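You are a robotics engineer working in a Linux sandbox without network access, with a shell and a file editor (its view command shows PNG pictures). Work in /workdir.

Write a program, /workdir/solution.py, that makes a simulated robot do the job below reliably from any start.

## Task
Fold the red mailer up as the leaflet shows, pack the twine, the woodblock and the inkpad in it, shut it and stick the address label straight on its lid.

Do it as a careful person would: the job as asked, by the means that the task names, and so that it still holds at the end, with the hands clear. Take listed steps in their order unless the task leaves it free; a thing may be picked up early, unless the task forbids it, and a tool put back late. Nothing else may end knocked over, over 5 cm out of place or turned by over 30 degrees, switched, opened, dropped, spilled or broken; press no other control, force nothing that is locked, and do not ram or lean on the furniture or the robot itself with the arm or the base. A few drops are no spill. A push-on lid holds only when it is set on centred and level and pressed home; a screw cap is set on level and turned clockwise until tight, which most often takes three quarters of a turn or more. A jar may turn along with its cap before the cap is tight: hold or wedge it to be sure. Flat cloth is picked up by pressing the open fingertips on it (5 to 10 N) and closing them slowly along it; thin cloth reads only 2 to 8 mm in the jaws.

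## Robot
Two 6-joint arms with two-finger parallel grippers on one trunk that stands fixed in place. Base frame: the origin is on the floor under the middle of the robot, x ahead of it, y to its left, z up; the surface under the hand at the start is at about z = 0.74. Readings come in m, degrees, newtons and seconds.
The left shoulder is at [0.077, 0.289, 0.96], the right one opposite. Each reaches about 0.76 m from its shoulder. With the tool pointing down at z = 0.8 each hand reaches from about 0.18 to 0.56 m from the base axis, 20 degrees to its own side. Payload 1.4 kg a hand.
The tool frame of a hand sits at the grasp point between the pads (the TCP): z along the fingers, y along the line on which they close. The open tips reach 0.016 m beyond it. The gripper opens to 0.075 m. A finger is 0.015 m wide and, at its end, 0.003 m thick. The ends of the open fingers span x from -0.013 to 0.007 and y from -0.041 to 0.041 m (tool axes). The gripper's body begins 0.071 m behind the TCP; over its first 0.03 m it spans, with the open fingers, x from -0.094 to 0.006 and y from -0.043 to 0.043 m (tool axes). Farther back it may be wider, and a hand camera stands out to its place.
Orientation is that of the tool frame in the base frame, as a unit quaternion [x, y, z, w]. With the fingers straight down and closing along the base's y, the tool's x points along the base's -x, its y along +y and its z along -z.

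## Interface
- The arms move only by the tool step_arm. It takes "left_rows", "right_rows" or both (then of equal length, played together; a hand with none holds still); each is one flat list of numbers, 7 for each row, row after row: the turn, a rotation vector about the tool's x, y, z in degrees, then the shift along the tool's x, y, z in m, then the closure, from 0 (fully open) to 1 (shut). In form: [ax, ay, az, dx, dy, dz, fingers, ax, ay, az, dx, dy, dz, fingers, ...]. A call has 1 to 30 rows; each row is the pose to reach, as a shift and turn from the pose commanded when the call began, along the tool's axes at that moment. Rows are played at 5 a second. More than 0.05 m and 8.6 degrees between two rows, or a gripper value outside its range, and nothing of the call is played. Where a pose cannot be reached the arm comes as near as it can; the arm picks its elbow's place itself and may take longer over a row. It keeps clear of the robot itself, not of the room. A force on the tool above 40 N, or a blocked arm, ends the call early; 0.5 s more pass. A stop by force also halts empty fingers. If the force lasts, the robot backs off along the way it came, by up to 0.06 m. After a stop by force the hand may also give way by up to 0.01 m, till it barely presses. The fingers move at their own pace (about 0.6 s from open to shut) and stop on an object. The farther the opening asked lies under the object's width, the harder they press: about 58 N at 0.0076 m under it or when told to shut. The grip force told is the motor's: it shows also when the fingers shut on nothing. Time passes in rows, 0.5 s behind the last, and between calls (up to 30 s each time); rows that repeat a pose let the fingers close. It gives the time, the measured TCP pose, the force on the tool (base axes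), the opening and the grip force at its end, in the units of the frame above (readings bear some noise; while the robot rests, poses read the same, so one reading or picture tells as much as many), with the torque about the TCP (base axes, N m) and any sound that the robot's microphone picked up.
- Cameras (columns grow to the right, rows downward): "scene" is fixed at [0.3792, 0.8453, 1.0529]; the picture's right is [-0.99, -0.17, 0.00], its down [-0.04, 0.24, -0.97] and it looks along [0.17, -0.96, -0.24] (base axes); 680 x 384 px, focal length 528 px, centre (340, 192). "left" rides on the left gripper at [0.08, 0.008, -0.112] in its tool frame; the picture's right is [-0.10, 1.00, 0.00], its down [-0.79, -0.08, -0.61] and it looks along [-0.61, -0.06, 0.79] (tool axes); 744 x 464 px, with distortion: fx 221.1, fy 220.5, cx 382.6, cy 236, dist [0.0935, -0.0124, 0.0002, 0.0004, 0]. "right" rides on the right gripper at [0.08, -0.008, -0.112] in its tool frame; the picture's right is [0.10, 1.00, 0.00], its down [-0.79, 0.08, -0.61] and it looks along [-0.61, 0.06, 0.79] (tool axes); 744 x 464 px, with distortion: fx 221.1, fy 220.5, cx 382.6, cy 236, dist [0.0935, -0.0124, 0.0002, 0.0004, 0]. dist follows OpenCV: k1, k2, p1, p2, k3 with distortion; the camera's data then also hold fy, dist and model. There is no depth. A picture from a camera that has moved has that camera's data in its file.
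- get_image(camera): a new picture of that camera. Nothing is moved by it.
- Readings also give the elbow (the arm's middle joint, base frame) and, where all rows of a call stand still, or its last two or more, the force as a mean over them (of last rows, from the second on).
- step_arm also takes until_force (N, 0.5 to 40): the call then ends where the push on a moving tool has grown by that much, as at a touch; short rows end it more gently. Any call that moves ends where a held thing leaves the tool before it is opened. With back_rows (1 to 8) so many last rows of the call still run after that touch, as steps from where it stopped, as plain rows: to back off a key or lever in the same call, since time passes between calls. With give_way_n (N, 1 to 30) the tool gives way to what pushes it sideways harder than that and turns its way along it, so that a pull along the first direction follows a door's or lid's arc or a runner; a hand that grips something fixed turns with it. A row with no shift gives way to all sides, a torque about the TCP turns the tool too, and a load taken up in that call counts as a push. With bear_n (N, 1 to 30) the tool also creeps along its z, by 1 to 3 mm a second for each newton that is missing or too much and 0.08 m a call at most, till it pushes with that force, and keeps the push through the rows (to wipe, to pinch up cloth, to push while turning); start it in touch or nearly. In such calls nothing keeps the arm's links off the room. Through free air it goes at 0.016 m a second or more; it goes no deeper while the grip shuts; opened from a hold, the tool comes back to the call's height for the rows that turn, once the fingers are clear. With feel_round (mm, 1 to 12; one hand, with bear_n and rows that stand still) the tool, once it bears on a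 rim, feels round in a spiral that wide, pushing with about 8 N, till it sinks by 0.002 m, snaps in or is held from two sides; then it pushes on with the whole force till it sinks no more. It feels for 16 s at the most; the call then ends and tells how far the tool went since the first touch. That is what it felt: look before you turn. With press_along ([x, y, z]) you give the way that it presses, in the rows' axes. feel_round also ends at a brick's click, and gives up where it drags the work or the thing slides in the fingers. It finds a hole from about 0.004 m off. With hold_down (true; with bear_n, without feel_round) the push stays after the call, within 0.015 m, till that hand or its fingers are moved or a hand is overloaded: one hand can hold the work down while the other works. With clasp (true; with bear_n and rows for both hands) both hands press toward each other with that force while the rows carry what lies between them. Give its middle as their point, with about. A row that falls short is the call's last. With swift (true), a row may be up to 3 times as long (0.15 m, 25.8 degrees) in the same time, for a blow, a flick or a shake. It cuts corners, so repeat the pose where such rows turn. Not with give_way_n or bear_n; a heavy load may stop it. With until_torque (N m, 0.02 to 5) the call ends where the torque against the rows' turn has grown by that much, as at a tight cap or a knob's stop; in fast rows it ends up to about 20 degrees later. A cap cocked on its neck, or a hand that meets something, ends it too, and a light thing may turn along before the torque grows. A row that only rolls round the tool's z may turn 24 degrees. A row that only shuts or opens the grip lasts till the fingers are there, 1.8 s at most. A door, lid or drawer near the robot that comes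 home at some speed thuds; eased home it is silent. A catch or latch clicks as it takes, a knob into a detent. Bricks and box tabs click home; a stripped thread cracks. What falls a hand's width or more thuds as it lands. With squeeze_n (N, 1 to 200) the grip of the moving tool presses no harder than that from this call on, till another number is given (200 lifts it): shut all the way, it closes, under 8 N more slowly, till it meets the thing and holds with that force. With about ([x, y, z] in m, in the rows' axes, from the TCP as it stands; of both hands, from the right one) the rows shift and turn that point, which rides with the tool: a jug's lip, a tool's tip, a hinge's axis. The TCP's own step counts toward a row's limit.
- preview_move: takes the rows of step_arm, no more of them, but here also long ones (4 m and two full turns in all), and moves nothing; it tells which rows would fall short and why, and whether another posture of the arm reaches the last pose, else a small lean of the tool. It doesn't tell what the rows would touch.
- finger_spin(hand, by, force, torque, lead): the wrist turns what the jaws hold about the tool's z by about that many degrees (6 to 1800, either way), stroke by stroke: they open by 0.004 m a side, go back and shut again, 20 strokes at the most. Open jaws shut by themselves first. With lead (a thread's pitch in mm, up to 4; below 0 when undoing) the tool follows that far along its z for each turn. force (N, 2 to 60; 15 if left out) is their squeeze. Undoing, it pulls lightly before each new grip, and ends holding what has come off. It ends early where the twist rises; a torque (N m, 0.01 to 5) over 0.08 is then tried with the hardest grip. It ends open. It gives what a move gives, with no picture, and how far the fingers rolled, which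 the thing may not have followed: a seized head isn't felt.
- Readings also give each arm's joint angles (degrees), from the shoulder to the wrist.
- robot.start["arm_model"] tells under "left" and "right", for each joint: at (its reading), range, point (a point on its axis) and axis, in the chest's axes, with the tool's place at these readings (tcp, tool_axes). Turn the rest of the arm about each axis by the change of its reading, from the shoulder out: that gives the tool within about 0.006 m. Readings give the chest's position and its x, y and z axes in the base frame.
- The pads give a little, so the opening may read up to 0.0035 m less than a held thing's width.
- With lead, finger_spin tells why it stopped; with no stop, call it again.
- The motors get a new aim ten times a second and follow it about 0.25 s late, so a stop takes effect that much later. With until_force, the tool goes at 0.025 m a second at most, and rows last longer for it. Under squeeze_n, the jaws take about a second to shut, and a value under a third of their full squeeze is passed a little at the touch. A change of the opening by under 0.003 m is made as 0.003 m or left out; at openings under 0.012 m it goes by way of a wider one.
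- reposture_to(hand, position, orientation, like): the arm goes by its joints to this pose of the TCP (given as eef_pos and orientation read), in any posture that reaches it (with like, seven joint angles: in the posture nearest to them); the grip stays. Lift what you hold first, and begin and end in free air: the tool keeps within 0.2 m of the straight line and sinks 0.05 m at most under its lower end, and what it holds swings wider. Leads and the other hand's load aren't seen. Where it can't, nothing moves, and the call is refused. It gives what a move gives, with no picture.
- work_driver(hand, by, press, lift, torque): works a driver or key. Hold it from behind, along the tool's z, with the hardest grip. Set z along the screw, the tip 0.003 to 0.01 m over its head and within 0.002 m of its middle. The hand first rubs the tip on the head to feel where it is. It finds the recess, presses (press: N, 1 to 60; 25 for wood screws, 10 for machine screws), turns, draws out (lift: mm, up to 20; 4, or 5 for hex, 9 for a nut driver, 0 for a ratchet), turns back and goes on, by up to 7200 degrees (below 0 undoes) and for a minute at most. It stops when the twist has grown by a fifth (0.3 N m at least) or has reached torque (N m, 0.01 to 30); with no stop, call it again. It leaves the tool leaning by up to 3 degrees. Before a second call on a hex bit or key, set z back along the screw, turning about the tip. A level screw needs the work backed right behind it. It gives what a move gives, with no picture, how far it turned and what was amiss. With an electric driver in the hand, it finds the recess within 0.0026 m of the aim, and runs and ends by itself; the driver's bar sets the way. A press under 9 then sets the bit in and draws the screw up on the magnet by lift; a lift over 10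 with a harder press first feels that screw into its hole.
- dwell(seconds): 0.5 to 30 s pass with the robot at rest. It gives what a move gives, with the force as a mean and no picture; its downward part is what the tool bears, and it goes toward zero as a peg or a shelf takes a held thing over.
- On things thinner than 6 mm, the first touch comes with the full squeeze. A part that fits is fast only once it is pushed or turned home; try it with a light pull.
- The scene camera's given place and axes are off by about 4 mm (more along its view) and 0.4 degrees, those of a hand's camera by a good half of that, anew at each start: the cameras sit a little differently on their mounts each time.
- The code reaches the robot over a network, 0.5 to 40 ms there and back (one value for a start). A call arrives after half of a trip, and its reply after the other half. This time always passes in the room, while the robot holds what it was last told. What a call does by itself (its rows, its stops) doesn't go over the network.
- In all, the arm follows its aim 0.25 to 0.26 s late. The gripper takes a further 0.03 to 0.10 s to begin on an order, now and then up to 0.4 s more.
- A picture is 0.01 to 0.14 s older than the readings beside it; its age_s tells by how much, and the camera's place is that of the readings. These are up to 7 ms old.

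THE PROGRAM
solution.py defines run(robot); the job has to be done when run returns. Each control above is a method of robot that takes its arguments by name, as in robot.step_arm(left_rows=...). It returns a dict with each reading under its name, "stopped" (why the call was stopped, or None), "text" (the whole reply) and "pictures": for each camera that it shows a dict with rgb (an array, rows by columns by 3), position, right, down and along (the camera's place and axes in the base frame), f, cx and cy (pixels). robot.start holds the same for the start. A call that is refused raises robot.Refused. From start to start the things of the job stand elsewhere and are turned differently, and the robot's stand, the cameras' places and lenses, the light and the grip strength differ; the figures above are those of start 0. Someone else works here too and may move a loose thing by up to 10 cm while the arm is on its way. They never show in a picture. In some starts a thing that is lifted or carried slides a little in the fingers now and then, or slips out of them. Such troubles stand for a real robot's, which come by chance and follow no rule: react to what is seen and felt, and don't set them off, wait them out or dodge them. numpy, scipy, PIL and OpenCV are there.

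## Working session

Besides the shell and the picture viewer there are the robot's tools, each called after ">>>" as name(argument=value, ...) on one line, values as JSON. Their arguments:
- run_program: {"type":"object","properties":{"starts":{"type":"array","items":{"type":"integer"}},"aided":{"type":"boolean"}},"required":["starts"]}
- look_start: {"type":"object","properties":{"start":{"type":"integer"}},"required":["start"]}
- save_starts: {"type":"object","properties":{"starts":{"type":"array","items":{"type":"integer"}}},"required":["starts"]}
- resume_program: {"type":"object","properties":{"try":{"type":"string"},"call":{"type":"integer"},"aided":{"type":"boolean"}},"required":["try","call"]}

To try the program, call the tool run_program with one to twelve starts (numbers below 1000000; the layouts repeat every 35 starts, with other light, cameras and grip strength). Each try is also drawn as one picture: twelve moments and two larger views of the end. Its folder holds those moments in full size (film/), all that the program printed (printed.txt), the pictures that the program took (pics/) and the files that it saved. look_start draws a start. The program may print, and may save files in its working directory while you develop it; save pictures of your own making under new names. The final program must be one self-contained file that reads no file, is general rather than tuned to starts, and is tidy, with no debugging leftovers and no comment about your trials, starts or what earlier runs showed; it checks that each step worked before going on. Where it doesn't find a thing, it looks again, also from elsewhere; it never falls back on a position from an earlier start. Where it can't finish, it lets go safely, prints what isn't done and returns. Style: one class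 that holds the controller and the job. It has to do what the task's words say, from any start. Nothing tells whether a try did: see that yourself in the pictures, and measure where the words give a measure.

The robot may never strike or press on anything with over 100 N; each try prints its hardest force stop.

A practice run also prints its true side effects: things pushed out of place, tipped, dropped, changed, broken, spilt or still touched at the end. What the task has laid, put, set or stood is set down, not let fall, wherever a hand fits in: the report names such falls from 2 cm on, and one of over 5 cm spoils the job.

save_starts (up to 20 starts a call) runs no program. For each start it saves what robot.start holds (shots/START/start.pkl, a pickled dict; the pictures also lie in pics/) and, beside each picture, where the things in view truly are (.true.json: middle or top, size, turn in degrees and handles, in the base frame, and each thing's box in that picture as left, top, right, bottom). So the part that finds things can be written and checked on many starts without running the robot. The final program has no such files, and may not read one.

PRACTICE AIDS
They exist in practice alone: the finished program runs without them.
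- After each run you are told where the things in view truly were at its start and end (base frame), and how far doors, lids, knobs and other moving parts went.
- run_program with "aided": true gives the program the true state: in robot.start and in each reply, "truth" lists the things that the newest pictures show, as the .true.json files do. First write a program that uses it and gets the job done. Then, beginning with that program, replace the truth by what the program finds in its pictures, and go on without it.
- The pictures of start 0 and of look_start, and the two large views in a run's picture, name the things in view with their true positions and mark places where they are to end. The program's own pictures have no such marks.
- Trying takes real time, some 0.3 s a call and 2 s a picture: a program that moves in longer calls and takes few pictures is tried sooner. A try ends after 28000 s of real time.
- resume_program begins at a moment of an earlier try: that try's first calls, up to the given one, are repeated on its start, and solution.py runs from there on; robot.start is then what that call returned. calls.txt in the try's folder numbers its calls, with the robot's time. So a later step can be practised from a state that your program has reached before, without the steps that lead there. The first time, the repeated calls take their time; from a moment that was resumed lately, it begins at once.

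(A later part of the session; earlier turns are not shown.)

>>> run_program(starts=[37,38,39,41,42,45,46,53,55,60], aided=true)

```text
start 37: the program ran to its end; ended at 682 s after 445 calls; force stops 0; side effects: none; picture: runs/082_start37/film.png
truly, at the start (base frame, m): red mailer middle [0.356, -0.052, 0.741], turned -87.0 degrees; twine middle [0.532, 0.299, 0.749], turned 71.0 degrees; red mailer inside top [0.36, -0.052, 0.743], turned -87.0 degrees; woodblock middle [0.648, 0.156, 0.749], turned -138.0 degrees; inkpad middle [0.417, 0.219, 0.749], turned -46.0 degrees; address label middle [0.485, -0.29, 0.815], turned -107.0 degrees; red mailer left inner wall middle [0.347, 0.129, 0.741], turned to 0.0 degrees (shut 90.0, open 0.0); red mailer left wall top middle [0.349, 0.098, 0.741], turned to 0.0 degrees (shut 90.0, open 0.0); red mailer front wall middle [0.271, -0.056, 0.741], turned to 0.0 degrees (shut 90.0, open 0.0); red mailer left outer wall middle [0.351, 0.065, 0.741], turned to -0.0 degrees (shut 90.0, open 0.0); red mailer right front ear middle [0.278, -0.166, 0.741], turned to -0.0 degrees (shut 90.0, open 0.0); red mailer left back ear middle [0.435, 0.062, 0.741], turned to 0.0 degrees (shut 90.0, open 0.0); red mailer left front ear middle [0.267, 0.054, 0.741], turned to -0.0 degrees (shut 90.0, open 0.0); red mailer right outer wall middle [0.362, -0.169, 0.741], turned to -0.0 degrees (shut 90.0, open 0.0); red mailer right wall top middle [0.364, -0.202, 0.741], turned to 0.0 degrees (shut 90.0, open 0.0); red mailer left lid wing middle [0.522, 0.055, 0.741], turned to 0.0 degrees (shut 90.0, open 0.0)
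truly, at the end (base frame, m): red mailer middle [0.448, -0.009, 0.741], turned -88.0 degrees; address label middle [0.485, -0.29, 0.815], turned -107.0 degrees; red mailer left wall top middle [0.445, 0.077, 0.8], turned to 86.0 degrees (shut 90.0, open 0.0); red mailer left front ear middle [0.413, 0.075, 0.769], turned to 89.5 degrees (shut 90.0, open 0.0); red mailer left outer wall middle [0.445, 0.08, 0.771], turned to 89.5 degrees (shut 90.0, open 0.0); red mailer left inner wall middle [0.445, 0.073, 0.771], turned to 93.2 degrees (shut 90.0, open 0.0); red mailer lid middle [0.448, -0.009, 0.797], turned to 91.4 degrees (shut 90.0, open 0.0); red mailer right wall top middle [0.451, -0.094, 0.8], turned to 81.8 degrees (shut 90.0, open 0.0); red mailer front wall middle [0.391, -0.011, 0.77], turned to 89.4 degrees (shut 90.0, open 0.0); red mailer tuck flap middle [0.394, -0.01, 0.769], turned to 88.2 degrees (shut 90.0, open 0.0); red mailer right lid wing middle [0.451, -0.081, 0.776], turned to 102.0 degrees (shut 90.0, open 0.0); red mailer right front ear middle [0.419, -0.095, 0.769], turned to 89.5 degrees (shut 90.0, open 0.0); red mailer right inner wall middle [0.451, -0.09, 0.772], turned to 97.4 degrees (shut 90.0, open 0.0); red mailer right outer wall middle [0.451, -0.097, 0.771], turned to 89.6 degrees (shut 90.0, open 0.0); red mailer back wall middle [0.504, -0.007, 0.771], turned to 91.0 degrees (shut 90.0, open 0.0); label feeder middle [0.526, -0.302, 0.777], turned -107.0 degrees
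truly, parts that move: red mailer left inner wall turns from 90 (shut) to 0 (open) degrees: 0 at the start, 0 to 111.4 on the way, 93.2 at the end; red mailer left wall top turns from 90 (shut) to 0 (open) degrees: 0 at the start, -0.1 to 99.1 on the way, 86 at the end; red mailer front wall turns from 90 (shut) to 0 (open) degrees: 0 at the start, 0 to 155.4 on the way, 89.4 at the end; red mailer left outer wall turns from 90 (shut) to 0 (open) degrees: -0 at the start, -0 to 90.4 on the way, 89.5 at the end; red mailer right front ear turns from 90 (shut) to 0 (open) degrees: -0 at the start, -52.5 to 165.7 on the way, 89.5 at the end; red mailer left back ear turns from 90 (shut) to 0 (open) degrees: 0 at the start, -59.2 to 172 on the way, 89.5 at the end; red mailer left front ear turns from 90 (shut) to 0 (open) degrees: -0 at the start, -52.5 to 161.3 on the way, 89.5 at the end; red mailer right outer wall turns from 90 (shut) to 0 (open) degrees: -0 at the start, -0 to 90.4 on the way, 89.6 at the end

start 38: the program ran to its end; ended at 799 s after 524 calls; force stops 0; side effects: none; picture: runs/082_start38/film.png
truly, at the start (base frame, m): red mailer middle [0.359, -0.118, 0.741], turned -93.0 degrees; twine middle [0.274, 0.153, 0.749], turned -117.0 degrees; red mailer inside top [0.363, -0.118, 0.743], turned -93.0 degrees; woodblock middle [0.401, 0.207, 0.749], turned 101.0 degrees; inkpad middle [0.562, 0.115, 0.749], turned 58.0 degrees; address label middle [0.489, -0.397, 0.815], turned -98.0 degrees; red mailer right front ear middle [0.269, -0.223, 0.741], turned to -0.0 degrees (shut 90.0, open 0.0); red mailer front wall middle [0.274, -0.113, 0.741], turned to 0.0 degrees (shut 90.0, open 0.0); red mailer right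 outer wall middle [0.352, -0.235, 0.741], turned to -0.0 degrees (shut 90.0, open 0.0); red mailer right wall top middle [0.35, -0.267, 0.741], turned to 0.0 degrees (shut 90.0, open 0.0); red mailer right inner wall middle [0.349, -0.299, 0.741], turned to 0.0 degrees (shut 90.0, open 0.0); red mailer right back ear middle [0.437, -0.232, 0.741], turned to 0.0 degrees (shut 90.0, open 0.0); red mailer back wall middle [0.444, -0.122, 0.741], turned to -0.0 degrees (shut 90.0, open 0.0); red mailer left front ear middle [0.281, -0.003, 0.741], turned to -0.0 degrees (shut 90.0, open 0.0); red mailer left outer wall middle [0.365, 0.0, 0.741], turned to -0.0 degrees (shut 90.0, open 0.0); red mailer left wall top middle [0.367, 0.032, 0.741], turned to 0.0 degrees (shut 90.0, open 0.0)
truly, at the end (base frame, m): address label middle [0.446, -0.005, 0.799], turned -52.0 degrees; label feeder middle [0.531, -0.404, 0.777], turned -98.0 degrees; red mailer left wall top middle [0.383, 0.074, 0.8], turned to 85.1 degrees (shut 90.0, open 0.0); red mailer left outer wall middle [0.381, 0.077, 0.771], turned to 89.5 degrees (shut 90.0, open 0.0); red mailer left inner wall middle [0.386, 0.071, 0.772], turned to 94.2 degrees (shut 90.0, open 0.0); red mailer front wall middle [0.391, -0.028, 0.77], turned to 89.4 degrees (shut 90.0, open 0.0); red mailer right wall top middle [0.488, -0.06, 0.8], turned to 84.6 degrees (shut 90.0, open 0.0); red mailer right outer wall middle [0.49, -0.063, 0.771], turned to 89.5 degrees (shut 90.0, open 0.0); red mailer lid middle [0.436, 0.007, 0.797], turned to 91.5 degrees (shut 90.0, open 0.0); folded red t-shirt middle [0.395, -0.695, 0.771], turned -89.0 degrees; folded red t-shirt middle [0.405, -0.691, 0.75], turned -91.0 degrees
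truly, parts that move: red mailer right front ear turns from 90 (shut) to 0 (open) degrees: -0 at the start, -50.8 to 163.3 on the way, 89.5 at the end; red mailer front wall turns from 90 (shut) to 0 (open) degrees: 0 at the start, 0 to 154.7 on the way, 89.4 at the end; red mailer right outer wall turns from 90 (shut) to 0 (open) degrees: -0 at the start, -0 to 90.5 on the way, 89.5 at the end; red mailer right wall top turns from 90 (shut) to 0 (open) degrees: 0 at the start, 0 to 99.4 on the way, 84.6 at the end; red mailer right inner wall turns from 90 (shut) to 0 (open) degrees: 0 at the start, 0 to 111 on the way, 94.7 at the end; red mailer right back ear turns from 90 (shut) to 0 (open) degrees: 0 at the start, -60.8 to 168.2 on the way, 89.5 at the end; red mailer back wall turns from 90 (shut) to 0 (open) degrees: -0 at the start, -0.1 to 157.7 on the way, 90.9 at the end; red mailer left front ear turns from 90 (shut) to 0 (open) degrees: -0 at the start, -50.8 to 166 on the way, 89.5 at the end

start 39: the program ran to its end; ended at 830 s after 500 calls; force stops 0; side effects: none; picture: runs/082_start39/film.png
truly, at the start (base frame, m): red mailer middle [0.32, -0.044, 0.741], turned -15.0 degrees; twine middle [0.479, 0.327, 0.749], turned -108.0 degrees; red mailer inside top [0.321, -0.04, 0.743], turned -15.0 degrees; woodblock middle [0.35, 0.345, 0.749], turned -159.0 degrees; inkpad middle [0.571, 0.112, 0.749], turned -79.0 degrees; address label middle [0.246, -0.386, 0.815], turned -96.0 degrees; red mailer front wall middle [0.299, -0.126, 0.741], turned to 0.0 degrees (shut 90.0, open 0.0); red mailer right front ear middle [0.406, -0.153, 0.741], turned to -0.0 degrees (shut 90.0, open 0.0); red mailer tuck flap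 middle [0.383, 0.198, 0.741], turned to -0.0 degrees (shut 90.0, open 0.0); red mailer left front ear middle [0.193, -0.098, 0.741], turned to -0.0 degrees (shut 90.0, open 0.0); red mailer right outer wall middle [0.434, -0.073, 0.741], turned to -0.0 degrees (shut 90.0, open 0.0); red mailer left lid wing middle [0.268, 0.146, 0.741], turned to 0.0 degrees (shut 90.0, open 0.0); red mailer left outer wall middle [0.207, -0.014, 0.741], turned to -0.0 degrees (shut 90.0, open 0.0); red mailer lid middle [0.363, 0.12, 0.741], turned to -0.0 degrees (shut 90.0, open 0.0); red mailer back wall middle [0.342, 0.039, 0.741], turned to -0.0 degrees (shut 90.0, open 0.0); red mailer right wall top middle [0.465, -0.081, 0.741], turned to 0.0 degrees (shut 90.0, open 0.0)
truly, at the end (base frame, m): address label middle [0.431, -0.021, 0.799], turned -46.0 degrees; label feeder middle [0.284, -0.389, 0.777], turned -97.0 degrees; folded red t-shirt middle [0.345, -0.595, 0.771], turned -89.0 degrees; folded red t-shirt middle [0.355, -0.591, 0.75], turned -91.0 degrees; red mailer left wall top middle [0.361, 0.052, 0.8], turned to 86.0 degrees (shut 90.0, open 0.0); red mailer left outer wall middle [0.358, 0.054, 0.771], turned to 89.5 degrees (shut 90.0, open 0.0); red mailer left inner wall middle [0.364, 0.05, 0.771], turned to 93.3 degrees (shut 90.0, open 0.0); red mailer front wall middle [0.391, -0.045, 0.77], turned to 89.4 degrees (shut 90.0, open 0.0); red mailer right wall top middle [0.493, -0.055, 0.8], turned to 83.9 degrees (shut 90.0, open 0.0); red mailer right outer wall middle [0.496, -0.057, 0.771], turned to 89.5 degrees (shut 90.0, open 0.0); red mailer lid middle [0.427, -0.001, 0.797], turned to 91.5 degrees (shut 90.0, open 0.0)
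truly, parts that move: red mailer front wall turns from 90 (shut) to 0 (open) degrees: 0 at the start, 0 to 154.7 on the way, 89.4 at the end; red mailer right front ear turns from 90 (shut) to 0 (open) degrees: -0 at the start, -50.3 to 161.5 on the way, 89.5 at the end; red mailer tuck flap turns from 90 (shut) to 0 (open) degrees: -0 at the start, -18.6 to 116 on the way, 88.1 at the end; red mailer left front ear turns from 90 (shut) to 0 (open) degrees: -0 at the start, -50.3 to 161 on the way, 90 at the end; red mailer right outer wall turns from 90 (shut) to 0 (open) degrees: -0 at the start, -1.2 to 90.4 on the way, 89.5 at the end; red mailer left lid wing turns from 90 (shut) to 0 (open) degrees: 0 at the start, 0 to 172 on the way, 103.3 at the end; red mailer left outer wall turns from 90 (shut) to 0 (open) degrees: -0 at the start, -0 to 90.5 on the way, 89.5 at the end; red mailer lid turns from 90 (shut) to 0 (open) degrees: -0 at the start, -44.2 to 91.5 on the way, 91.5 at the end

start 41: the program ran to its end; ended at 658 s after 423 calls; force stops 0; side effects: kit box lid is still touched; picture: runs/082_start41/film.png
truly, at the start (base frame, m): red mailer middle [0.377, -0.02, 0.741], turned 124.0 degrees; twine middle [0.586, 0.315, 0.749], turned -79.0 degrees; red mailer inside top [0.374, -0.022, 0.743], turned 124.0 degrees; woodblock middle [0.352, 0.272, 0.749], turned 63.0 degrees; inkpad middle [0.459, 0.26, 0.749], turned -124.0 degrees; address label middle [0.297, -0.332, 0.815], turned -124.0 degrees; red mailer right front ear middle [0.385, 0.118, 0.741], turned to -0.0 degrees (shut 90.0, open 0.0); red mailer right inner wall middle [0.275, 0.13, 0.741], turned to 0.0 degrees (shut 90.0, open 0.0); red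 mailer right wall top middle [0.293, 0.104, 0.741], turned to 0.0 degrees (shut 90.0, open 0.0); red mailer back wall middle [0.307, -0.068, 0.741], turned to -0.0 degrees (shut 90.0, open 0.0); red mailer left back ear middle [0.37, -0.158, 0.741], turned to 0.0 degrees (shut 90.0, open 0.0); red mailer right outer wall middle [0.311, 0.077, 0.741], turned to -0.0 degrees (shut 90.0, open 0.0); red mailer lid middle [0.237, -0.116, 0.741], turned to -0.0 degrees (shut 90.0, open 0.0); red mailer left lid wing middle [0.292, -0.197, 0.741], turned to 0.0 degrees (shut 90.0, open 0.0); red mailer left outer wall middle [0.444, -0.117, 0.741], turned to -0.0 degrees (shut 90.0, open 0.0); red mailer left wall top middle [0.462, -0.144, 0.741], turned to 0.0 degrees (shut 90.0, open 0.0)
truly, at the end (base frame, m): red mailer middle [0.443, -0.02, 0.741], turned -108.0 degrees; twine middle [0.46, -0.047, 0.752], turned -79.0 degrees; woodblock middle [0.449, 0.009, 0.752], turned -16.0 degrees; address label middle [0.297, -0.332, 0.815], turned -124.0 degrees; red mailer right lid wing middle [0.457, -0.128, 0.855], turned to 0.1 degrees (shut 90.0, open 0.0); red mailer lid middle [0.488, -0.035, 0.854], turned to 6.7 degrees (shut 90.0, open 0.0); red mailer tuck flap middle [0.476, -0.031, 0.933], turned to 1.9 degrees (shut 90.0, open 0.0); red mailer right wall top middle [0.416, -0.101, 0.8], turned to 81.4 degrees (shut 90.0, open 0.0); red mailer right inner wall middle [0.417, -0.098, 0.772], turned to 97.8 degrees (shut 90.0, open 0.0); red mailer right outer wall middle [0.415, -0.105, 0.771], turned to 89.6 degrees (shut 90.0, open 0.0); red mailer back wall middle [0.496, -0.038, 0.771], turned to 91.3 degrees (shut 90.0, open 0.0); red mailer front wall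 middle [0.389, -0.003, 0.77], turned to 89.8 degrees (shut 90.0, open 0.0); red mailer left lid wing middle [0.518, 0.058, 0.855], turned to 0.2 degrees (shut 90.0, open 0.0); red mailer left wall top middle [0.469, 0.061, 0.8], turned to 84.1 degrees (shut 90.0, open 0.0); red mailer left inner wall middle [0.468, 0.057, 0.772], turned to 95.2 degrees (shut 90.0, open 0.0); red mailer left outer wall middle [0.47, 0.064, 0.771], turned to 89.5 degrees (shut 90.0, open 0.0)
truly, parts that move: red mailer right front ear turns from 90 (shut) to 0 (open) degrees: -0 at the start, -46.5 to 165.1 on the way, 89.5 at the end; red mailer right inner wall turns from 90 (shut) to 0 (open) degrees: 0 at the start, 0 to 111.9 on the way, 97.8 at the end; red mailer right wall top turns from 90 (shut) to 0 (open) degrees: 0 at the start, 0 to 99.4 on the way, 81.4 at the end; red mailer back wall turns from 90 (shut) to 0 (open) degrees: -0 at the start, -0.1 to 156.9 on the way, 91.3 at the end; red mailer left back ear turns from 90 (shut) to 0 (open) degrees: 0 at the start, -58.5 to 172 on the way, 89.5 at the end; red mailer right outer wall turns from 90 (shut) to 0 (open) degrees: -0 at the start, -0 to 90.4 on the way, 89.6 at the end; red mailer lid turns from 90 (shut) to 0 (open) degrees: -0 at the start, -42.4 to 10.3 on the way, 6.7 at the end; red mailer left lid wing turns from 90 (shut) to 0 (open) degrees: 0 at the start, 0 to 0.2 on the way, 0.2 at the end

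start 42: the program ran to its end; ended at 743 s after 450 calls; force stops 0; side effects: none; picture: runs/082_start42/film.png
truly, at the start (base frame, m): red mailer middle [0.518, -0.2, 0.741], turned 38.0 degrees; twine middle [0.707, 0.089, 0.749], turned -27.0 degrees; red mailer inside top [0.516, -0.197, 0.743], turned 38.0 degrees; woodblock middle [0.548, 0.237, 0.749], turned 62.0 degrees; inkpad middle [0.65, 0.207, 0.749], turned 66.0 degrees; address label middle [0.68, -0.42, 0.815], turned -129.0 degrees; red mailer left back ear middle [0.38, -0.201, 0.741], turned to 0.0 degrees (shut 90.0, open 0.0); red mailer left lid wing middle [0.336, -0.126, 0.741], turned to 0.0 degrees (shut 90.0, open 0.0); red mailer back wall middle [0.466, -0.132, 0.741], turned to -0.0 degrees (shut 90.0, open 0.0); red mailer lid middle [0.414, -0.066, 0.741], turned to -0.0 degrees (shut 90.0, open 0.0); red mailer left outer wall middle [0.426, -0.272, 0.741], turned to -0.0 degrees (shut 90.0, open 0.0); red mailer left wall top middle [0.4, -0.292, 0.741], turned to 0.0 degrees (shut 90.0, open 0.0); red mailer left inner wall middle [0.375, -0.312, 0.741], turned to 0.0 degrees (shut 90.0, open 0.0); red mailer tuck flap middle [0.364, -0.003, 0.741], turned to -0.0 degrees (shut 90.0, open 0.0); red mailer left front ear middle [0.484, -0.334, 0.741], turned to -0.0 degrees (shut 90.0, open 0.0); red mailer right lid wing middle [0.491, -0.005, 0.741], turned to 0.0 degrees (shut 90.0, open 0.0)
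truly, at the end (base frame, m): address label middle [0.68, -0.42, 0.815], turned -129.0 degrees; label feeder middle [0.713, -0.447, 0.777], turned -129.0 degrees; red mailer right wall top middle [0.467, -0.097, 0.8], turned to 84.3 degrees (shut 90.0, open 0.0); red mailer left wall top middle [0.468, 0.074, 0.8], turned to 85.4 degrees (shut 90.0, open 0.0); red mailer right inner wall middle [0.467, -0.093, 0.772], turned to 94.9 degrees (shut 90.0, open 0.0); red mailer left outer wall middle [0.468, 0.077, 0.771], turned to 89.5 degrees (shut 90.0, open 0.0); folded red t-shirt middle [0.545, -0.695, 0.771], turned -89.0 degrees; folded red t-shirt middle [0.555, -0.691, 0.75], turned -91.0 degrees; red mailer front wall middle [0.411, -0.011, 0.77], turned to 89.3 degrees (shut 90.0, open 0.0); red mailer lid middle [0.468, -0.011, 0.798], turned to 90.8 degrees (shut 90.0, open 0.0)
truly, parts that move: red mailer left back ear turns from 90 (shut) to 0 (open) degrees: 0 at the start, -56 to 172 on the way, 89.5 at the end; red mailer left lid wing turns from 90 (shut) to 0 (open) degrees: 0 at the start, 0 to 172 on the way, 103.3 at the end; red mailer back wall turns from 90 (shut) to 0 (open) degrees: -0 at the start, -0.1 to 156.2 on the way, 91.1 at the end; red mailer lid turns from 90 (shut) to 0 (open) degrees: -0 at the start, -42.3 to 90.8 on the way, 90.8 at the end; red mailer left outer wall turns from 90 (shut) to 0 (open) degrees: -0 at the start, -0 to 90.5 on the way, 89.5 at the end; red mailer left wall top turns from 90 (shut) to 0 (open) degrees: 0 at the start, 0 to 99.1 on the way, 85.4 at the end; red mailer left inner wall turns from 90 (shut) to 0 (open) degrees: 0 at the start, 0 to 109.2 on the way, 93.9 at the end; red mailer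 tuck flap turns from 90 (shut) to 0 (open) degrees: -0 at the start, -17.6 to 116 on the way, 88.8 at the end

start 45: the program ran to its end; ended at 793 s after 518 calls; force stops 1, the hardest at 40 N; side effects: none; picture: runs/082_start45/film.png
truly, at the start (base frame, m): red mailer middle [0.481, -0.071, 0.741], turned -125.0 degrees; twine middle [0.458, 0.276, 0.749], turned -7.0 degrees; red mailer inside top [0.484, -0.073, 0.743], turned -125.0 degrees; woodblock middle [0.43, 0.137, 0.749], turned -48.0 degrees; inkpad middle [0.558, 0.201, 0.749], turned 75.0 degrees; address label middle [0.396, -0.315, 0.815], turned -127.0 degrees; red mailer right front ear middle [0.349, -0.113, 0.741], turned to -0.0 degrees (shut 90.0, open 0.0); red mailer right outer wall middle [0.414, -0.167, 0.741], turned to -0.0 degrees (shut 90.0, open 0.0); red mailer right wall top middle [0.395, -0.194, 0.741], turned to 0.0 degrees (shut 90.0, open 0.0); red mailer front wall middle [0.411, -0.022, 0.741], turned to 0.0 degrees (shut 90.0, open 0.0); red mailer right inner wall middle [0.377, -0.22, 0.741], turned to 0.0 degrees (shut 90.0, open 0.0); red mailer right back ear middle [0.487, -0.209, 0.741], turned to 0.0 degrees (shut 90.0, open 0.0); red mailer left front ear middle [0.475, 0.067, 0.741], turned to -0.0 degrees (shut 90.0, open 0.0); red mailer back wall middle [0.551, -0.12, 0.741], turned to -0.0 degrees (shut 90.0, open 0.0); label feeder middle [0.43, -0.341, 0.777], turned -127.0 degrees; red mailer left outer wall middle [0.548, 0.025, 0.741], turned to -0.0 degrees (shut 90.0, open 0.0)
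truly, at the end (base frame, m): address label middle [0.429, -0.05, 0.799], turned -95.0 degrees; label feeder middle [0.43, -0.341, 0.777], turned -127.0 degrees; red mailer right wall top middle [0.425, -0.114, 0.8], turned to 81.7 degrees (shut 90.0, open 0.0); red mailer right outer wall middle [0.425, -0.118, 0.771], turned to 89.6 degrees (shut 90.0, open 0.0); red mailer right inner wall middle [0.425, -0.111, 0.772], turned to 97.5 degrees (shut 90.0, open 0.0); red mailer left wall top middle [0.438, 0.056, 0.799], turned to 91.1 degrees (shut 90.0, open 0.0); red mailer left outer wall middle [0.438, 0.059, 0.771], turned to 89.5 degrees (shut 90.0, open 0.0); folded red t-shirt middle [0.495, -0.595, 0.771], turned -89.0 degrees; folded red t-shirt middle [0.505, -0.591, 0.75], turned -91.0 degrees; red mailer front wall middle [0.375, -0.025, 0.77], turned to 89.4 degrees (shut 90.0, open 0.0); red mailer lid middle [0.432, -0.029, 0.797], turned to 91.5 degrees (shut 90.0, open 0.0)
truly, parts that move: red mailer right front ear turns from 90 (shut) to 0 (open) degrees: -0 at the start, -54.2 to 161.7 on the way, 89.5 at the end; red mailer right outer wall turns from 90 (shut) to 0 (open) degrees: -0 at the start, -0 to 90.4 on the way, 89.6 at the end; red mailer right wall top turns from 90 (shut) to 0 (open) degrees: 0 at the start, 0 to 99.3 on the way, 81.7 at the end; red mailer front wall turns from 90 (shut) to 0 (open) degrees: 0 at the start, 0 to 155.8 on the way, 89.4 at the end; red mailer right inner wall turns from 90 (shut) to 0 (open) degrees: 0 at the start, 0 to 108.3 on the way, 97.5 at the end; red mailer right back ear turns from 90 (shut) to 0 (open) degrees: 0 at the start, -57.1 to 164.2 on the way, 89.5 at the end; red mailer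 left front ear turns from 90 (shut) to 0 (open) degrees: -0 at the start, -54.2 to 166.7 on the way, 89.5 at the end; red mailer back wall turns from 90 (shut) to 0 (open) degrees: -0 at the start, -0.1 to 156.5 on the way, 90.9 at the end

start 46: the program ran to its end; ended at 792 s after 507 calls; force stops 4, the hardest at 51 N; side effects: none; picture: runs/082_start46/film.png
truly, at the start (base frame, m): red mailer middle [0.478, -0.038, 0.741], turned -52.0 degrees; twine middle [0.271, 0.212, 0.749], turned -70.0 degrees; red mailer inside top [0.481, -0.035, 0.743], turned -52.0 degrees; woodblock middle [0.447, 0.232, 0.749], turned -10.0 degrees; inkpad middle [0.253, 0.021, 0.749], turned 88.0 degrees; address label middle [0.5, -0.398, 0.815], turned -128.0 degrees; red mailer left inner wall middle [0.365, 0.105, 0.741], turned to 0.0 degrees (shut 90.0, open 0.0); red mailer left wall top middle [0.385, 0.08, 0.741], turned to 0.0 degrees (shut 90.0, open 0.0); red mailer left outer wall middle [0.405, 0.055, 0.741], turned to -0.0 degrees (shut 90.0, open 0.0); red mailer front wall middle [0.411, -0.09, 0.741], turned to 0.0 degrees (shut 90.0, open 0.0); red mailer left front ear middle [0.344, -0.004, 0.741], turned to -0.0 degrees (shut 90.0, open 0.0); red mailer left back ear middle [0.476, 0.101, 0.741], turned to 0.0 degrees (shut 90.0, open 0.0); red mailer right front ear middle [0.479, -0.176, 0.741], turned to -0.0 degrees (shut 90.0, open 0.0); red mailer left lid wing middle [0.551, 0.145, 0.741], turned to 0.0 degrees (shut 90.0, open 0.0); red mailer right outer wall middle [0.55, -0.13, 0.741], turned to -0.0 degrees (shut 90.0, open 0.0); red mailer back wall middle [0.545, 0.015, 0.741], turned to -0.0 degrees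 (shut 90.0, open 0.0)
truly, at the end (base frame, m): address label middle [0.439, -0.067, 0.799], turned -95.0 degrees; red mailer right wall top middle [0.44, -0.129, 0.8], turned to 84.1 degrees (shut 90.0, open 0.0); label feeder middle [0.534, -0.425, 0.777], turned -128.0 degrees; red mailer right outer wall middle [0.44, -0.132, 0.771], turned to 89.5 degrees (shut 90.0, open 0.0); red mailer front wall middle [0.388, -0.041, 0.77], turned to 89.4 degrees (shut 90.0, open 0.0); red mailer left wall top middle [0.449, 0.041, 0.8], turned to 89.7 degrees (shut 90.0, open 0.0); red mailer lid middle [0.445, -0.044, 0.797], turned to 91.5 degrees (shut 90.0, open 0.0); red mailer left outer wall middle [0.449, 0.045, 0.771], turned to 89.5 degrees (shut 90.0, open 0.0); red mailer left inner wall middle [0.449, 0.037, 0.771], turned to 89.6 degrees (shut 90.0, open 0.0); folded red t-shirt middle [0.395, -0.695, 0.771], turned -89.0 degrees; folded red t-shirt middle [0.405, -0.691, 0.75], turned -91.0 degrees
truly, parts that move: red mailer left inner wall turns from 90 (shut) to 0 (open) degrees: 0 at the start, 0 to 101 on the way, 89.6 at the end; red mailer left wall top turns from 90 (shut) to 0 (open) degrees: 0 at the start, 0 to 99.1 on the way, 89.7 at the end; red mailer left outer wall turns from 90 (shut) to 0 (open) degrees: -0 at the start, -0 to 90.5 on the way, 89.5 at the end; red mailer front wall turns from 90 (shut) to 0 (open) degrees: 0 at the start, 0 to 153.1 on the way, 89.4 at the end; red mailer left front ear turns from 90 (shut) to 0 (open) degrees: -0 at the start, -44.9 to 164.1 on the way, 89.5 at the end; red mailer left back ear turns from 90 (shut) to 0 (open) degrees: 0 at the start, -60 to 172 on the way, 89.5 at the end; red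 mailer right front ear turns from 90 (shut) to 0 (open) degrees: -0 at the start, -44.9 to 164.1 on the way, 89.5 at the end; red mailer left lid wing turns from 90 (shut) to 0 (open) degrees: 0 at the start, -0.2 to 172 on the way, 103.3 at the end

start 53: the program ran to its end; ended at 779 s after 497 calls; force stops 0; side effects: none; picture: runs/082_start53/film.png
truly, at the start (base frame, m): red mailer middle [0.412, -0.105, 0.741], turned -5.0 degrees; twine middle [0.256, 0.166, 0.749], turned -22.0 degrees; red mailer inside top [0.412, -0.101, 0.743], turned -5.0 degrees; woodblock middle [0.309, 0.249, 0.749], turned 77.0 degrees; inkpad middle [0.532, 0.226, 0.749], turned -88.0 degrees; address label middle [0.517, -0.426, 0.815], turned -65.0 degrees; red mailer left lid wing middle [0.328, 0.073, 0.741], turned to 0.0 degrees (shut 90.0, open 0.0); red mailer tuck flap middle [0.432, 0.144, 0.741], turned to -0.0 degrees (shut 90.0, open 0.0); red mailer lid middle [0.425, 0.064, 0.741], turned to -0.0 degrees (shut 90.0, open 0.0); red mailer left back ear middle [0.309, -0.012, 0.741], turned to 0.0 degrees (shut 90.0, open 0.0); red mailer left front ear middle [0.296, -0.18, 0.741], turned to -0.0 degrees (shut 90.0, open 0.0); red mailer back wall middle [0.419, -0.019, 0.741], turned to -0.0 degrees (shut 90.0, open 0.0); red mailer left outer wall middle [0.295, -0.095, 0.741], turned to -0.0 degrees (shut 90.0, open 0.0); red mailer left wall top middle [0.262, -0.093, 0.741], turned to 0.0 degrees (shut 90.0, open 0.0); red mailer left inner wall middle [0.231, -0.09, 0.741], turned to 0.0 degrees (shut 90.0, open 0.0); red mailer front wall middle [0.405, -0.19, 0.741], turned to 0.0 degrees (shut 90.0, open 0.0)
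truly, at the end (base frame, m): address label middle [0.445, -0.006, 0.799], turned -49.0 degrees; red mailer left wall top middle [0.38, 0.069, 0.8], turned to 85.2 degrees (shut 90.0, open 0.0); label feeder middle [0.556, -0.408, 0.777], turned -65.0 degrees; red mailer left outer wall middle [0.378, 0.071, 0.771], turned to 89.5 degrees (shut 90.0, open 0.0); red mailer left inner wall middle [0.382, 0.066, 0.772], turned to 94.1 degrees (shut 90.0, open 0.0); folded red t-shirt middle [0.395, -0.645, 0.771], turned -89.0 degrees; red mailer right front ear middle [0.467, -0.081, 0.769], turned to 89.5 degrees (shut 90.0, open 0.0); folded red t-shirt middle [0.405, -0.64, 0.75], turned -91.0 degrees; red mailer front wall middle [0.393, -0.033, 0.77], turned to 89.4 degrees (shut 90.0, open 0.0); red mailer right wall top middle [0.491, -0.06, 0.8], turned to 78.4 degrees (shut 90.0, open 0.0); red mailer right outer wall middle [0.494, -0.062, 0.771], turned to 89.6 degrees (shut 90.0, open 0.0); red mailer lid middle [0.436, 0.005, 0.797], turned to 91.5 degrees (shut 90.0, open 0.0)
truly, parts that move: red mailer left lid wing turns from 90 (shut) to 0 (open) degrees: 0 at the start, 0 to 172 on the way, 103.2 at the end; red mailer tuck flap turns from 90 (shut) to 0 (open) degrees: -0 at the start, -18.8 to 116 on the way, 88 at the end; red mailer lid turns from 90 (shut) to 0 (open) degrees: -0 at the start, -31.4 to 91.5 on the way, 91.5 at the end; red mailer left back ear turns from 90 (shut) to 0 (open) degrees: 0 at the start, -11.8 to 172 on the way, 89.5 at the end; red mailer left front ear turns from 90 (shut) to 0 (open) degrees: -0 at the start, -38.9 to 160.9 on the way, 89.5 at the end; red mailer back wall turns from 90 (shut) to 0 (open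) degrees: -0 at the start, -0.1 to 149.4 on the way, 90.9 at the end; red mailer left outer wall turns from 90 (shut) to 0 (open) degrees: -0 at the start, -0 to 90.4 on the way, 89.5 at the end; red mailer left wall top turns from 90 (shut) to 0 (open) degrees: 0 at the start, 0 to 99.1 on the way, 85.2 at the end

start 55: the program ran to its end; ended at 891 s after 565 calls; force stops 0; side effects: none; picture: runs/082_start55/film.png
truly, at the start (base frame, m): red mailer middle [0.342, -0.207, 0.741], turned -93.0 degrees; twine middle [0.48, 0.134, 0.749], turned -164.0 degrees; red mailer inside top [0.346, -0.207, 0.743], turned -93.0 degrees; woodblock middle [0.263, 0.134, 0.749], turned -42.0 degrees; inkpad middle [0.42, 0.067, 0.749], turned 165.0 degrees; address label middle [0.237, -0.465, 0.815], turned -110.0 degrees; red mailer front wall middle [0.257, -0.203, 0.741], turned to 0.0 degrees (shut 90.0, open 0.0); red mailer right outer wall middle [0.337, -0.324, 0.741], turned to -0.0 degrees (shut 90.0, open 0.0); red mailer right front ear middle [0.253, -0.313, 0.741], turned to -0.0 degrees (shut 90.0, open 0.0); red mailer right wall top middle [0.335, -0.356, 0.741], turned to 0.0 degrees (shut 90.0, open 0.0); red mailer back wall middle [0.428, -0.211, 0.741], turned to -0.0 degrees (shut 90.0, open 0.0); red mailer right back ear middle [0.421, -0.32, 0.741], turned to 0.0 degrees (shut 90.0, open 0.0); red mailer right inner wall middle [0.334, -0.388, 0.741], turned to 0.0 degrees (shut 90.0, open 0.0); red mailer left front ear middle [0.263, -0.093, 0.741], turned to -0.0 degrees (shut 90.0, open 0.0); red mailer left outer wall middle [0.347, -0.089, 0.741], turned to -0.0 degrees (shut 90.0, open 0.0); red mailer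 left back ear middle [0.431, -0.101, 0.741], turned to 0.0 degrees (shut 90.0, open 0.0)
truly, at the end (base frame, m): address label middle [0.421, -0.025, 0.799], turned -47.0 degrees; label feeder middle [0.269, -0.473, 0.777], turned -111.0 degrees; red mailer left wall top middle [0.361, 0.053, 0.8], turned to 85.2 degrees (shut 90.0, open 0.0); red mailer left outer wall middle [0.359, 0.055, 0.771], turned to 89.5 degrees (shut 90.0, open 0.0); red mailer left inner wall middle [0.364, 0.05, 0.772], turned to 94.0 degrees (shut 90.0, open 0.0); red mailer front wall middle [0.386, -0.046, 0.77], turned to 89.4 degrees (shut 90.0, open 0.0); red mailer right wall top middle [0.487, -0.062, 0.8], turned to 83.7 degrees (shut 90.0, open 0.0); red mailer right outer wall middle [0.49, -0.064, 0.771], turned to 89.6 degrees (shut 90.0, open 0.0); red mailer lid middle [0.425, -0.004, 0.797], turned to 91.5 degrees (shut 90.0, open 0.0); folded red t-shirt middle [0.345, -0.745, 0.771], turned -89.0 degrees
truly, parts that move: red mailer front wall turns from 90 (shut) to 0 (open) degrees: 0 at the start, 0 to 148.8 on the way, 89.4 at the end; red mailer right outer wall turns from 90 (shut) to 0 (open) degrees: -0 at the start, -0.1 to 90.4 on the way, 89.6 at the end; red mailer right front ear turns from 90 (shut) to 0 (open) degrees: -0 at the start, -27.9 to 158.6 on the way, 89.5 at the end; red mailer right wall top turns from 90 (shut) to 0 (open) degrees: 0 at the start, -0.1 to 94.3 on the way, 83.7 at the end; red mailer back wall turns from 90 (shut) to 0 (open) degrees: -0 at the start, -0.1 to 152.6 on the way, 90.9 at the end; red mailer right back ear turns from 90 (shut) to 0 (open) degrees: 0 at the start, -42.4 to 161.8 on the way, 89.5 at the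 end; red mailer right inner wall turns from 90 (shut) to 0 (open) degrees: 0 at the start, 0 to 104.4 on the way, 95.6 at the end; red mailer left front ear turns from 90 (shut) to 0 (open) degrees: -0 at the start, -9.8 to 166.8 on the way, 90.1 at the end

start 60: the program ran to its end; ended at 826 s after 538 calls; force stops 0; side effects: none; picture: runs/082_start60/film.png
truly, at the start (base frame, m): red mailer middle [0.436, 0.001, 0.741], turned -109.0 degrees; twine middle [0.38, 0.253, 0.749], turned -106.0 degrees; red mailer inside top [0.44, -0.001, 0.743], turned -109.0 degrees; woodblock middle [0.511, 0.273, 0.749], turned 9.0 degrees; inkpad middle [0.488, 0.34, 0.749], turned -96.0 degrees; address label middle [0.412, -0.367, 0.815], turned -74.0 degrees; red mailer right front ear middle [0.322, -0.077, 0.741], turned to -0.0 degrees (shut 90.0, open 0.0); red mailer right wall top middle [0.389, -0.141, 0.741], turned to 0.0 degrees (shut 90.0, open 0.0); red mailer right outer wall middle [0.399, -0.111, 0.741], turned to -0.0 degrees (shut 90.0, open 0.0); red mailer right inner wall middle [0.378, -0.171, 0.741], turned to 0.0 degrees (shut 90.0, open 0.0); red mailer left front ear middle [0.391, 0.132, 0.741], turned to -0.0 degrees (shut 90.0, open 0.0); red mailer front wall middle [0.355, 0.028, 0.741], turned to 0.0 degrees (shut 90.0, open 0.0); red mailer right back ear middle [0.481, -0.13, 0.741], turned to 0.0 degrees (shut 90.0, open 0.0); red mailer left wall top middle [0.484, 0.143, 0.741], turned to 0.0 degrees (shut 90.0, open 0.0); red mailer left inner wall middle [0.494, 0.173, 0.741], turned to 0.0 degrees (shut 90.0, open 0.0); red mailer left outer wall middle [0.474, 0.112, 0.741], turned to -0.0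 degrees (shut 90.0, open 0.0)
truly, at the end (base frame, m): address label middle [0.449, -0.007, 0.799], turned -52.0 degrees; label feeder middle [0.453, -0.355, 0.777], turned -74.0 degrees; red mailer left wall top middle [0.385, 0.073, 0.8], turned to 87.3 degrees (shut 90.0, open 0.0); red mailer left outer wall middle [0.383, 0.075, 0.771], turned to 89.5 degrees (shut 90.0, open 0.0); red mailer left inner wall middle [0.387, 0.07, 0.771], turned to 92.0 degrees (shut 90.0, open 0.0); folded red t-shirt middle [0.445, -0.595, 0.771], turned -89.0 degrees; folded red t-shirt middle [0.455, -0.591, 0.75], turned -91.0 degrees; red mailer front wall middle [0.393, -0.029, 0.77], turned to 89.4 degrees (shut 90.0, open 0.0); red mailer right wall top middle [0.491, -0.061, 0.8], turned to 79.4 degrees (shut 90.0, open 0.0); red mailer tuck flap middle [0.396, -0.027, 0.769], turned to 88.0 degrees (shut 90.0, open 0.0); red mailer right outer wall middle [0.493, -0.064, 0.771], turned to 89.6 degrees (shut 90.0, open 0.0); red mailer lid middle [0.438, 0.006, 0.797], turned to 91.5 degrees (shut 90.0, open 0.0)
truly, parts that move: red mailer right front ear turns from 90 (shut) to 0 (open) degrees: -0 at the start, -37.5 to 164.6 on the way, 89.5 at the end; red mailer right wall top turns from 90 (shut) to 0 (open) degrees: 0 at the start, 0 to 80.8 on the way, 79.4 at the end; red mailer right outer wall turns from 90 (shut) to 0 (open) degrees: -0 at the start, -0 to 90.5 on the way, 89.6 at the end; red mailer right inner wall turns from 90 (shut) to 0 (open) degrees: 0 at the start, 0 to 112.2 on the way, 99.8 at the end; red mailer left front ear turns from 90 (shut) to 0 (open) degrees: -0 at the start, -37.5 to 166.9 on the way, 89.5 at the end; red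 mailer front wall turns from 90 (shut) to 0 (open) degrees: 0 at the start, 0 to 151.5 on the way, 89.4 at the end; red mailer right back ear turns from 90 (shut) to 0 (open) degrees: 0 at the start, -31.4 to 155.1 on the way, 89.5 at the end; red mailer left wall top turns from 90 (shut) to 0 (open) degrees: 0 at the start, 0 to 99 on the way, 87.3 at the end
```

```bash
cd /workdir && cat > tools/brief.sh <<'E'
#!/bin/bash
cd /workdir; N=${1:-$(ls -d runs/* | sort | tail -1 | cut -c6-8)}
for R in runs/$N*; do echo "## $R strokes $(grep -c stroked $R/log.txt) presses $(grep -c holding $R/log.txt)"; grep -E "!!|lost|drag grip|go failed|shoved" $R/log.txt | grep -v "heard: click" | sed 's/  */ /g' | cut -c1-130; grep EXC $R/log.txt | cut -c1-330; tail -n 2 $R/log.txt | sed 's/  */ /g; s/[LR]\([fb]e\|outer\) \(89\|90\) //g'| tr -d '\n' | cut -c1-260; echo; done
E
bash tools/brief.sh
```

```text
## runs/082_start37 strokes 2 presses 2
[103] drag grip: |l [-193 313 5] F[-2 -3 0] g35.0/51
[681] EXC Trouble('the lid would not stay shut') ['experiment: j.seated=bool(j.seated); j.chain()', 'tuck_in: raise Trouble("the lid would not stay shut")']
[681] END real 968: front 89 back 91 lid 91 tuck 88 Ltop 86 Linner 93 Lwing 103 Rtop 82 Rinner 97 Rwing 102  rel twi [19 23 12] 160 t0 woo [-30 -5 12] -88 t0 ink [23 -27 12] 0 t0 add [282 27 75] -19 t0

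## runs/082_start38 strokes 3 presses 2
[799] END real 1136: front 89 back 91 lid 92 tuck 88 Ltop 85 Linner 94 Lwing 103 Rtop 85 Rinner 95 Rwing 102  rel twi [19 27 12] 44 t0 woo [-34 1 12] -91 t0 ink [21 -27 12] 88 t0 add [16 0 59] 0 t2

## runs/082_start39 strokes 2 presses 2
[687] shoved [-1 17 -7] [-20.9, 2.4, 11.3]
 !![701] stopped in row 25 (right hand): the arm was blocked (hand on something outside); shove_feeder<stick_lab
[703] shoved [-2 -1 -2] [2.3, -1.0, -0.5]
 !![774] right hand out of reach, : row 5 (row 5: the arm would meet the other arm; short by 0.018 m and 4.0 degrees) park<lay_lab
[776] go failed 0.025
[816] shoved [1 26 -22] [16.2, -3.0, 4.7]
[830] END real 1174: front 89 back 91 lid 92 tuck 88 Ltop 86 Linner 93 Lwing 103 Rtop 84 Rinner 95 Rwing 102  rel twi [18 26 12] 43 t0 woo [-29 -5 12] -89 t0 ink [22 -29 12] -89 t0 add [20 -25 59] 4 t2

## runs/082_start41 strokes 2 presses 2
[552] lost: |l [-324 -186 38] F[-1 1 -2] g36.0/0
[628] go failed 0.025
[628] go failed 0.055
[628] go failed 0.035
[628] go failed 0.02
[628] EXC Trouble('there is no free way for the left hand') ['fold_wings: self.fold_wing(LEFT)', 'fold_wing: self.go(hand, self.at_wing(0, 41, 0, self.lid(), 22))', 'go: raise Trouble(f"there is no free way for the {hand} hand")']
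[628] END real 1044: front 90 back 91 lid 7 tuck 2 Ltop 84 Linner 95 Rtop 81 Rinner 98 |box [443 -20 -108 0]  rel twi [20 25 12] 29 t0 woo [-29 -3 12] 92 t0 ink [22 -26 12] 0 t0 add [342 -42 75] -16 t0

## runs/082_start42 strokes 3 presses 2
[742] EXC Trouble('the label would not come off its feeder') ['experiment: j.seated=bool(j.seated); j.chain()', 'stick_label: self.lay_label(grip, self.take_label(grip))', 'take_label: raise Trouble("the label would not come off its feeder")']
[742] END real 1046: front 89 back 91 lid 91 tuck 89 Ltop 85 Lwing 103 Rtop 84 Rinner 95 Rwing 102  rel twi [18 26 12] 82 t0 woo [-31 -3 12] 91 t0 ink [22 -25 12] -179 t0 add [405 220 75] -38 t0

## runs/082_start45 strokes 2 presses 2
[117] lost: |l [-267 -92 53] F[-2 7 -1] g59.9/0
 !![732] stopped in row 5 (right hand): the force on the tool passed its limit at 40 N ; take_label<stick_label
[793] END real 1115: front 89 lid 92 tuck 88 Ltop 91 Linner 88 Lwing 103 Rtop 82 Rinner 98 Rwing 102  rel twi [21 18 12] -77 t0 woo [-30 -3 12] 89 t0 ink [22 -30 12] 179 t0 add [21 -2 59] -1 t2

## runs/082_start46 strokes 2 presses 2
 !![119] stopped in row 4 (left hand): the force on the tool passed its limit at 45 N ; pick_up<transfer<set_a
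 !![122] stopped in row 1 (left hand): the force on the tool passed its limit at 50 N ; settle<pick_up<transfe
 !![125] stopped in row 1 (left hand): the force on the tool passed its limit at 50 N ; settle<pick_up<transfe
 !![128] stopped in row 1 (left hand): the force on the tool passed its limit at 51 N ; settle<pick_up<transfe
[131] lost: |l [-315 13 38] F[1 0 -2] g35.9/0
[792] END real 1118: front 89 back 91 lid 92 tuck 88 Ltop 90 Linner 90 Lwing 103 Rtop 84 Rinner 95 Rwing 102  rel twi [19 22 12] 92 t0 woo [-31 -4 12] 89 t0 ink [21 -29 12] -90 t0 add [23 -5 59] -2 t2

## runs/082_start53 strokes 2 presses 2
[779] END real 1105: front 89 back 91 lid 92 tuck 88 Ltop 85 Linner 94 Lwing 103 Rtop 78 Rinner 101 Rwing 102  rel twi [64 55 12] 123 t0 woo [8 54 12] 61 t0 ink [44 9 12] -28 t0 add [13 0 59] 0 t2

## runs/082_start55 strokes 2 presses 2
[118] drag grip: |l [-335 -94 5] F[0 1 0] g35.4/55
[546] lost: back 89 |box [407 -14 -105 0] |l [-189 -175 52] F[-0 3 -2] g75.1/0
[756] shoved [-2 27 -8] [-19.4, 5.7, 5.0]
[876] shoved [1 41 -21] [13.6, -5.7, 5.3]
[891] END real 1264: front 89 back 91 lid 92 Ltop 85 Linner 94 Lwing 103 Rtop 84 Rinner 96 Rwing 102  rel twi [49 61 12] -162 t0 woo [-9 51 12] 70 t0 ink [37 14 12] -18 t0 add [17 -26 59] 6 t2

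## runs/082_start60 strokes 5 presses 2
[76] lost: |l [-221 -133 37] F[-1 4 -1] g46.8/0
[601] lost: |l [-352 -37 37] F[-0 -0 -2] g22.9/0
[826] END real 1128: front 89 lid 92 tuck 88 Ltop 87 Linner 92 Lwing 103 Rtop 79 Rinner 100 Rwing 102  rel twi [20 27 12] -136 t0 woo [-31 -2 12] 90 t0 ink [21 -28 12] -91 t0 add [17 1 59] 0 t2
```

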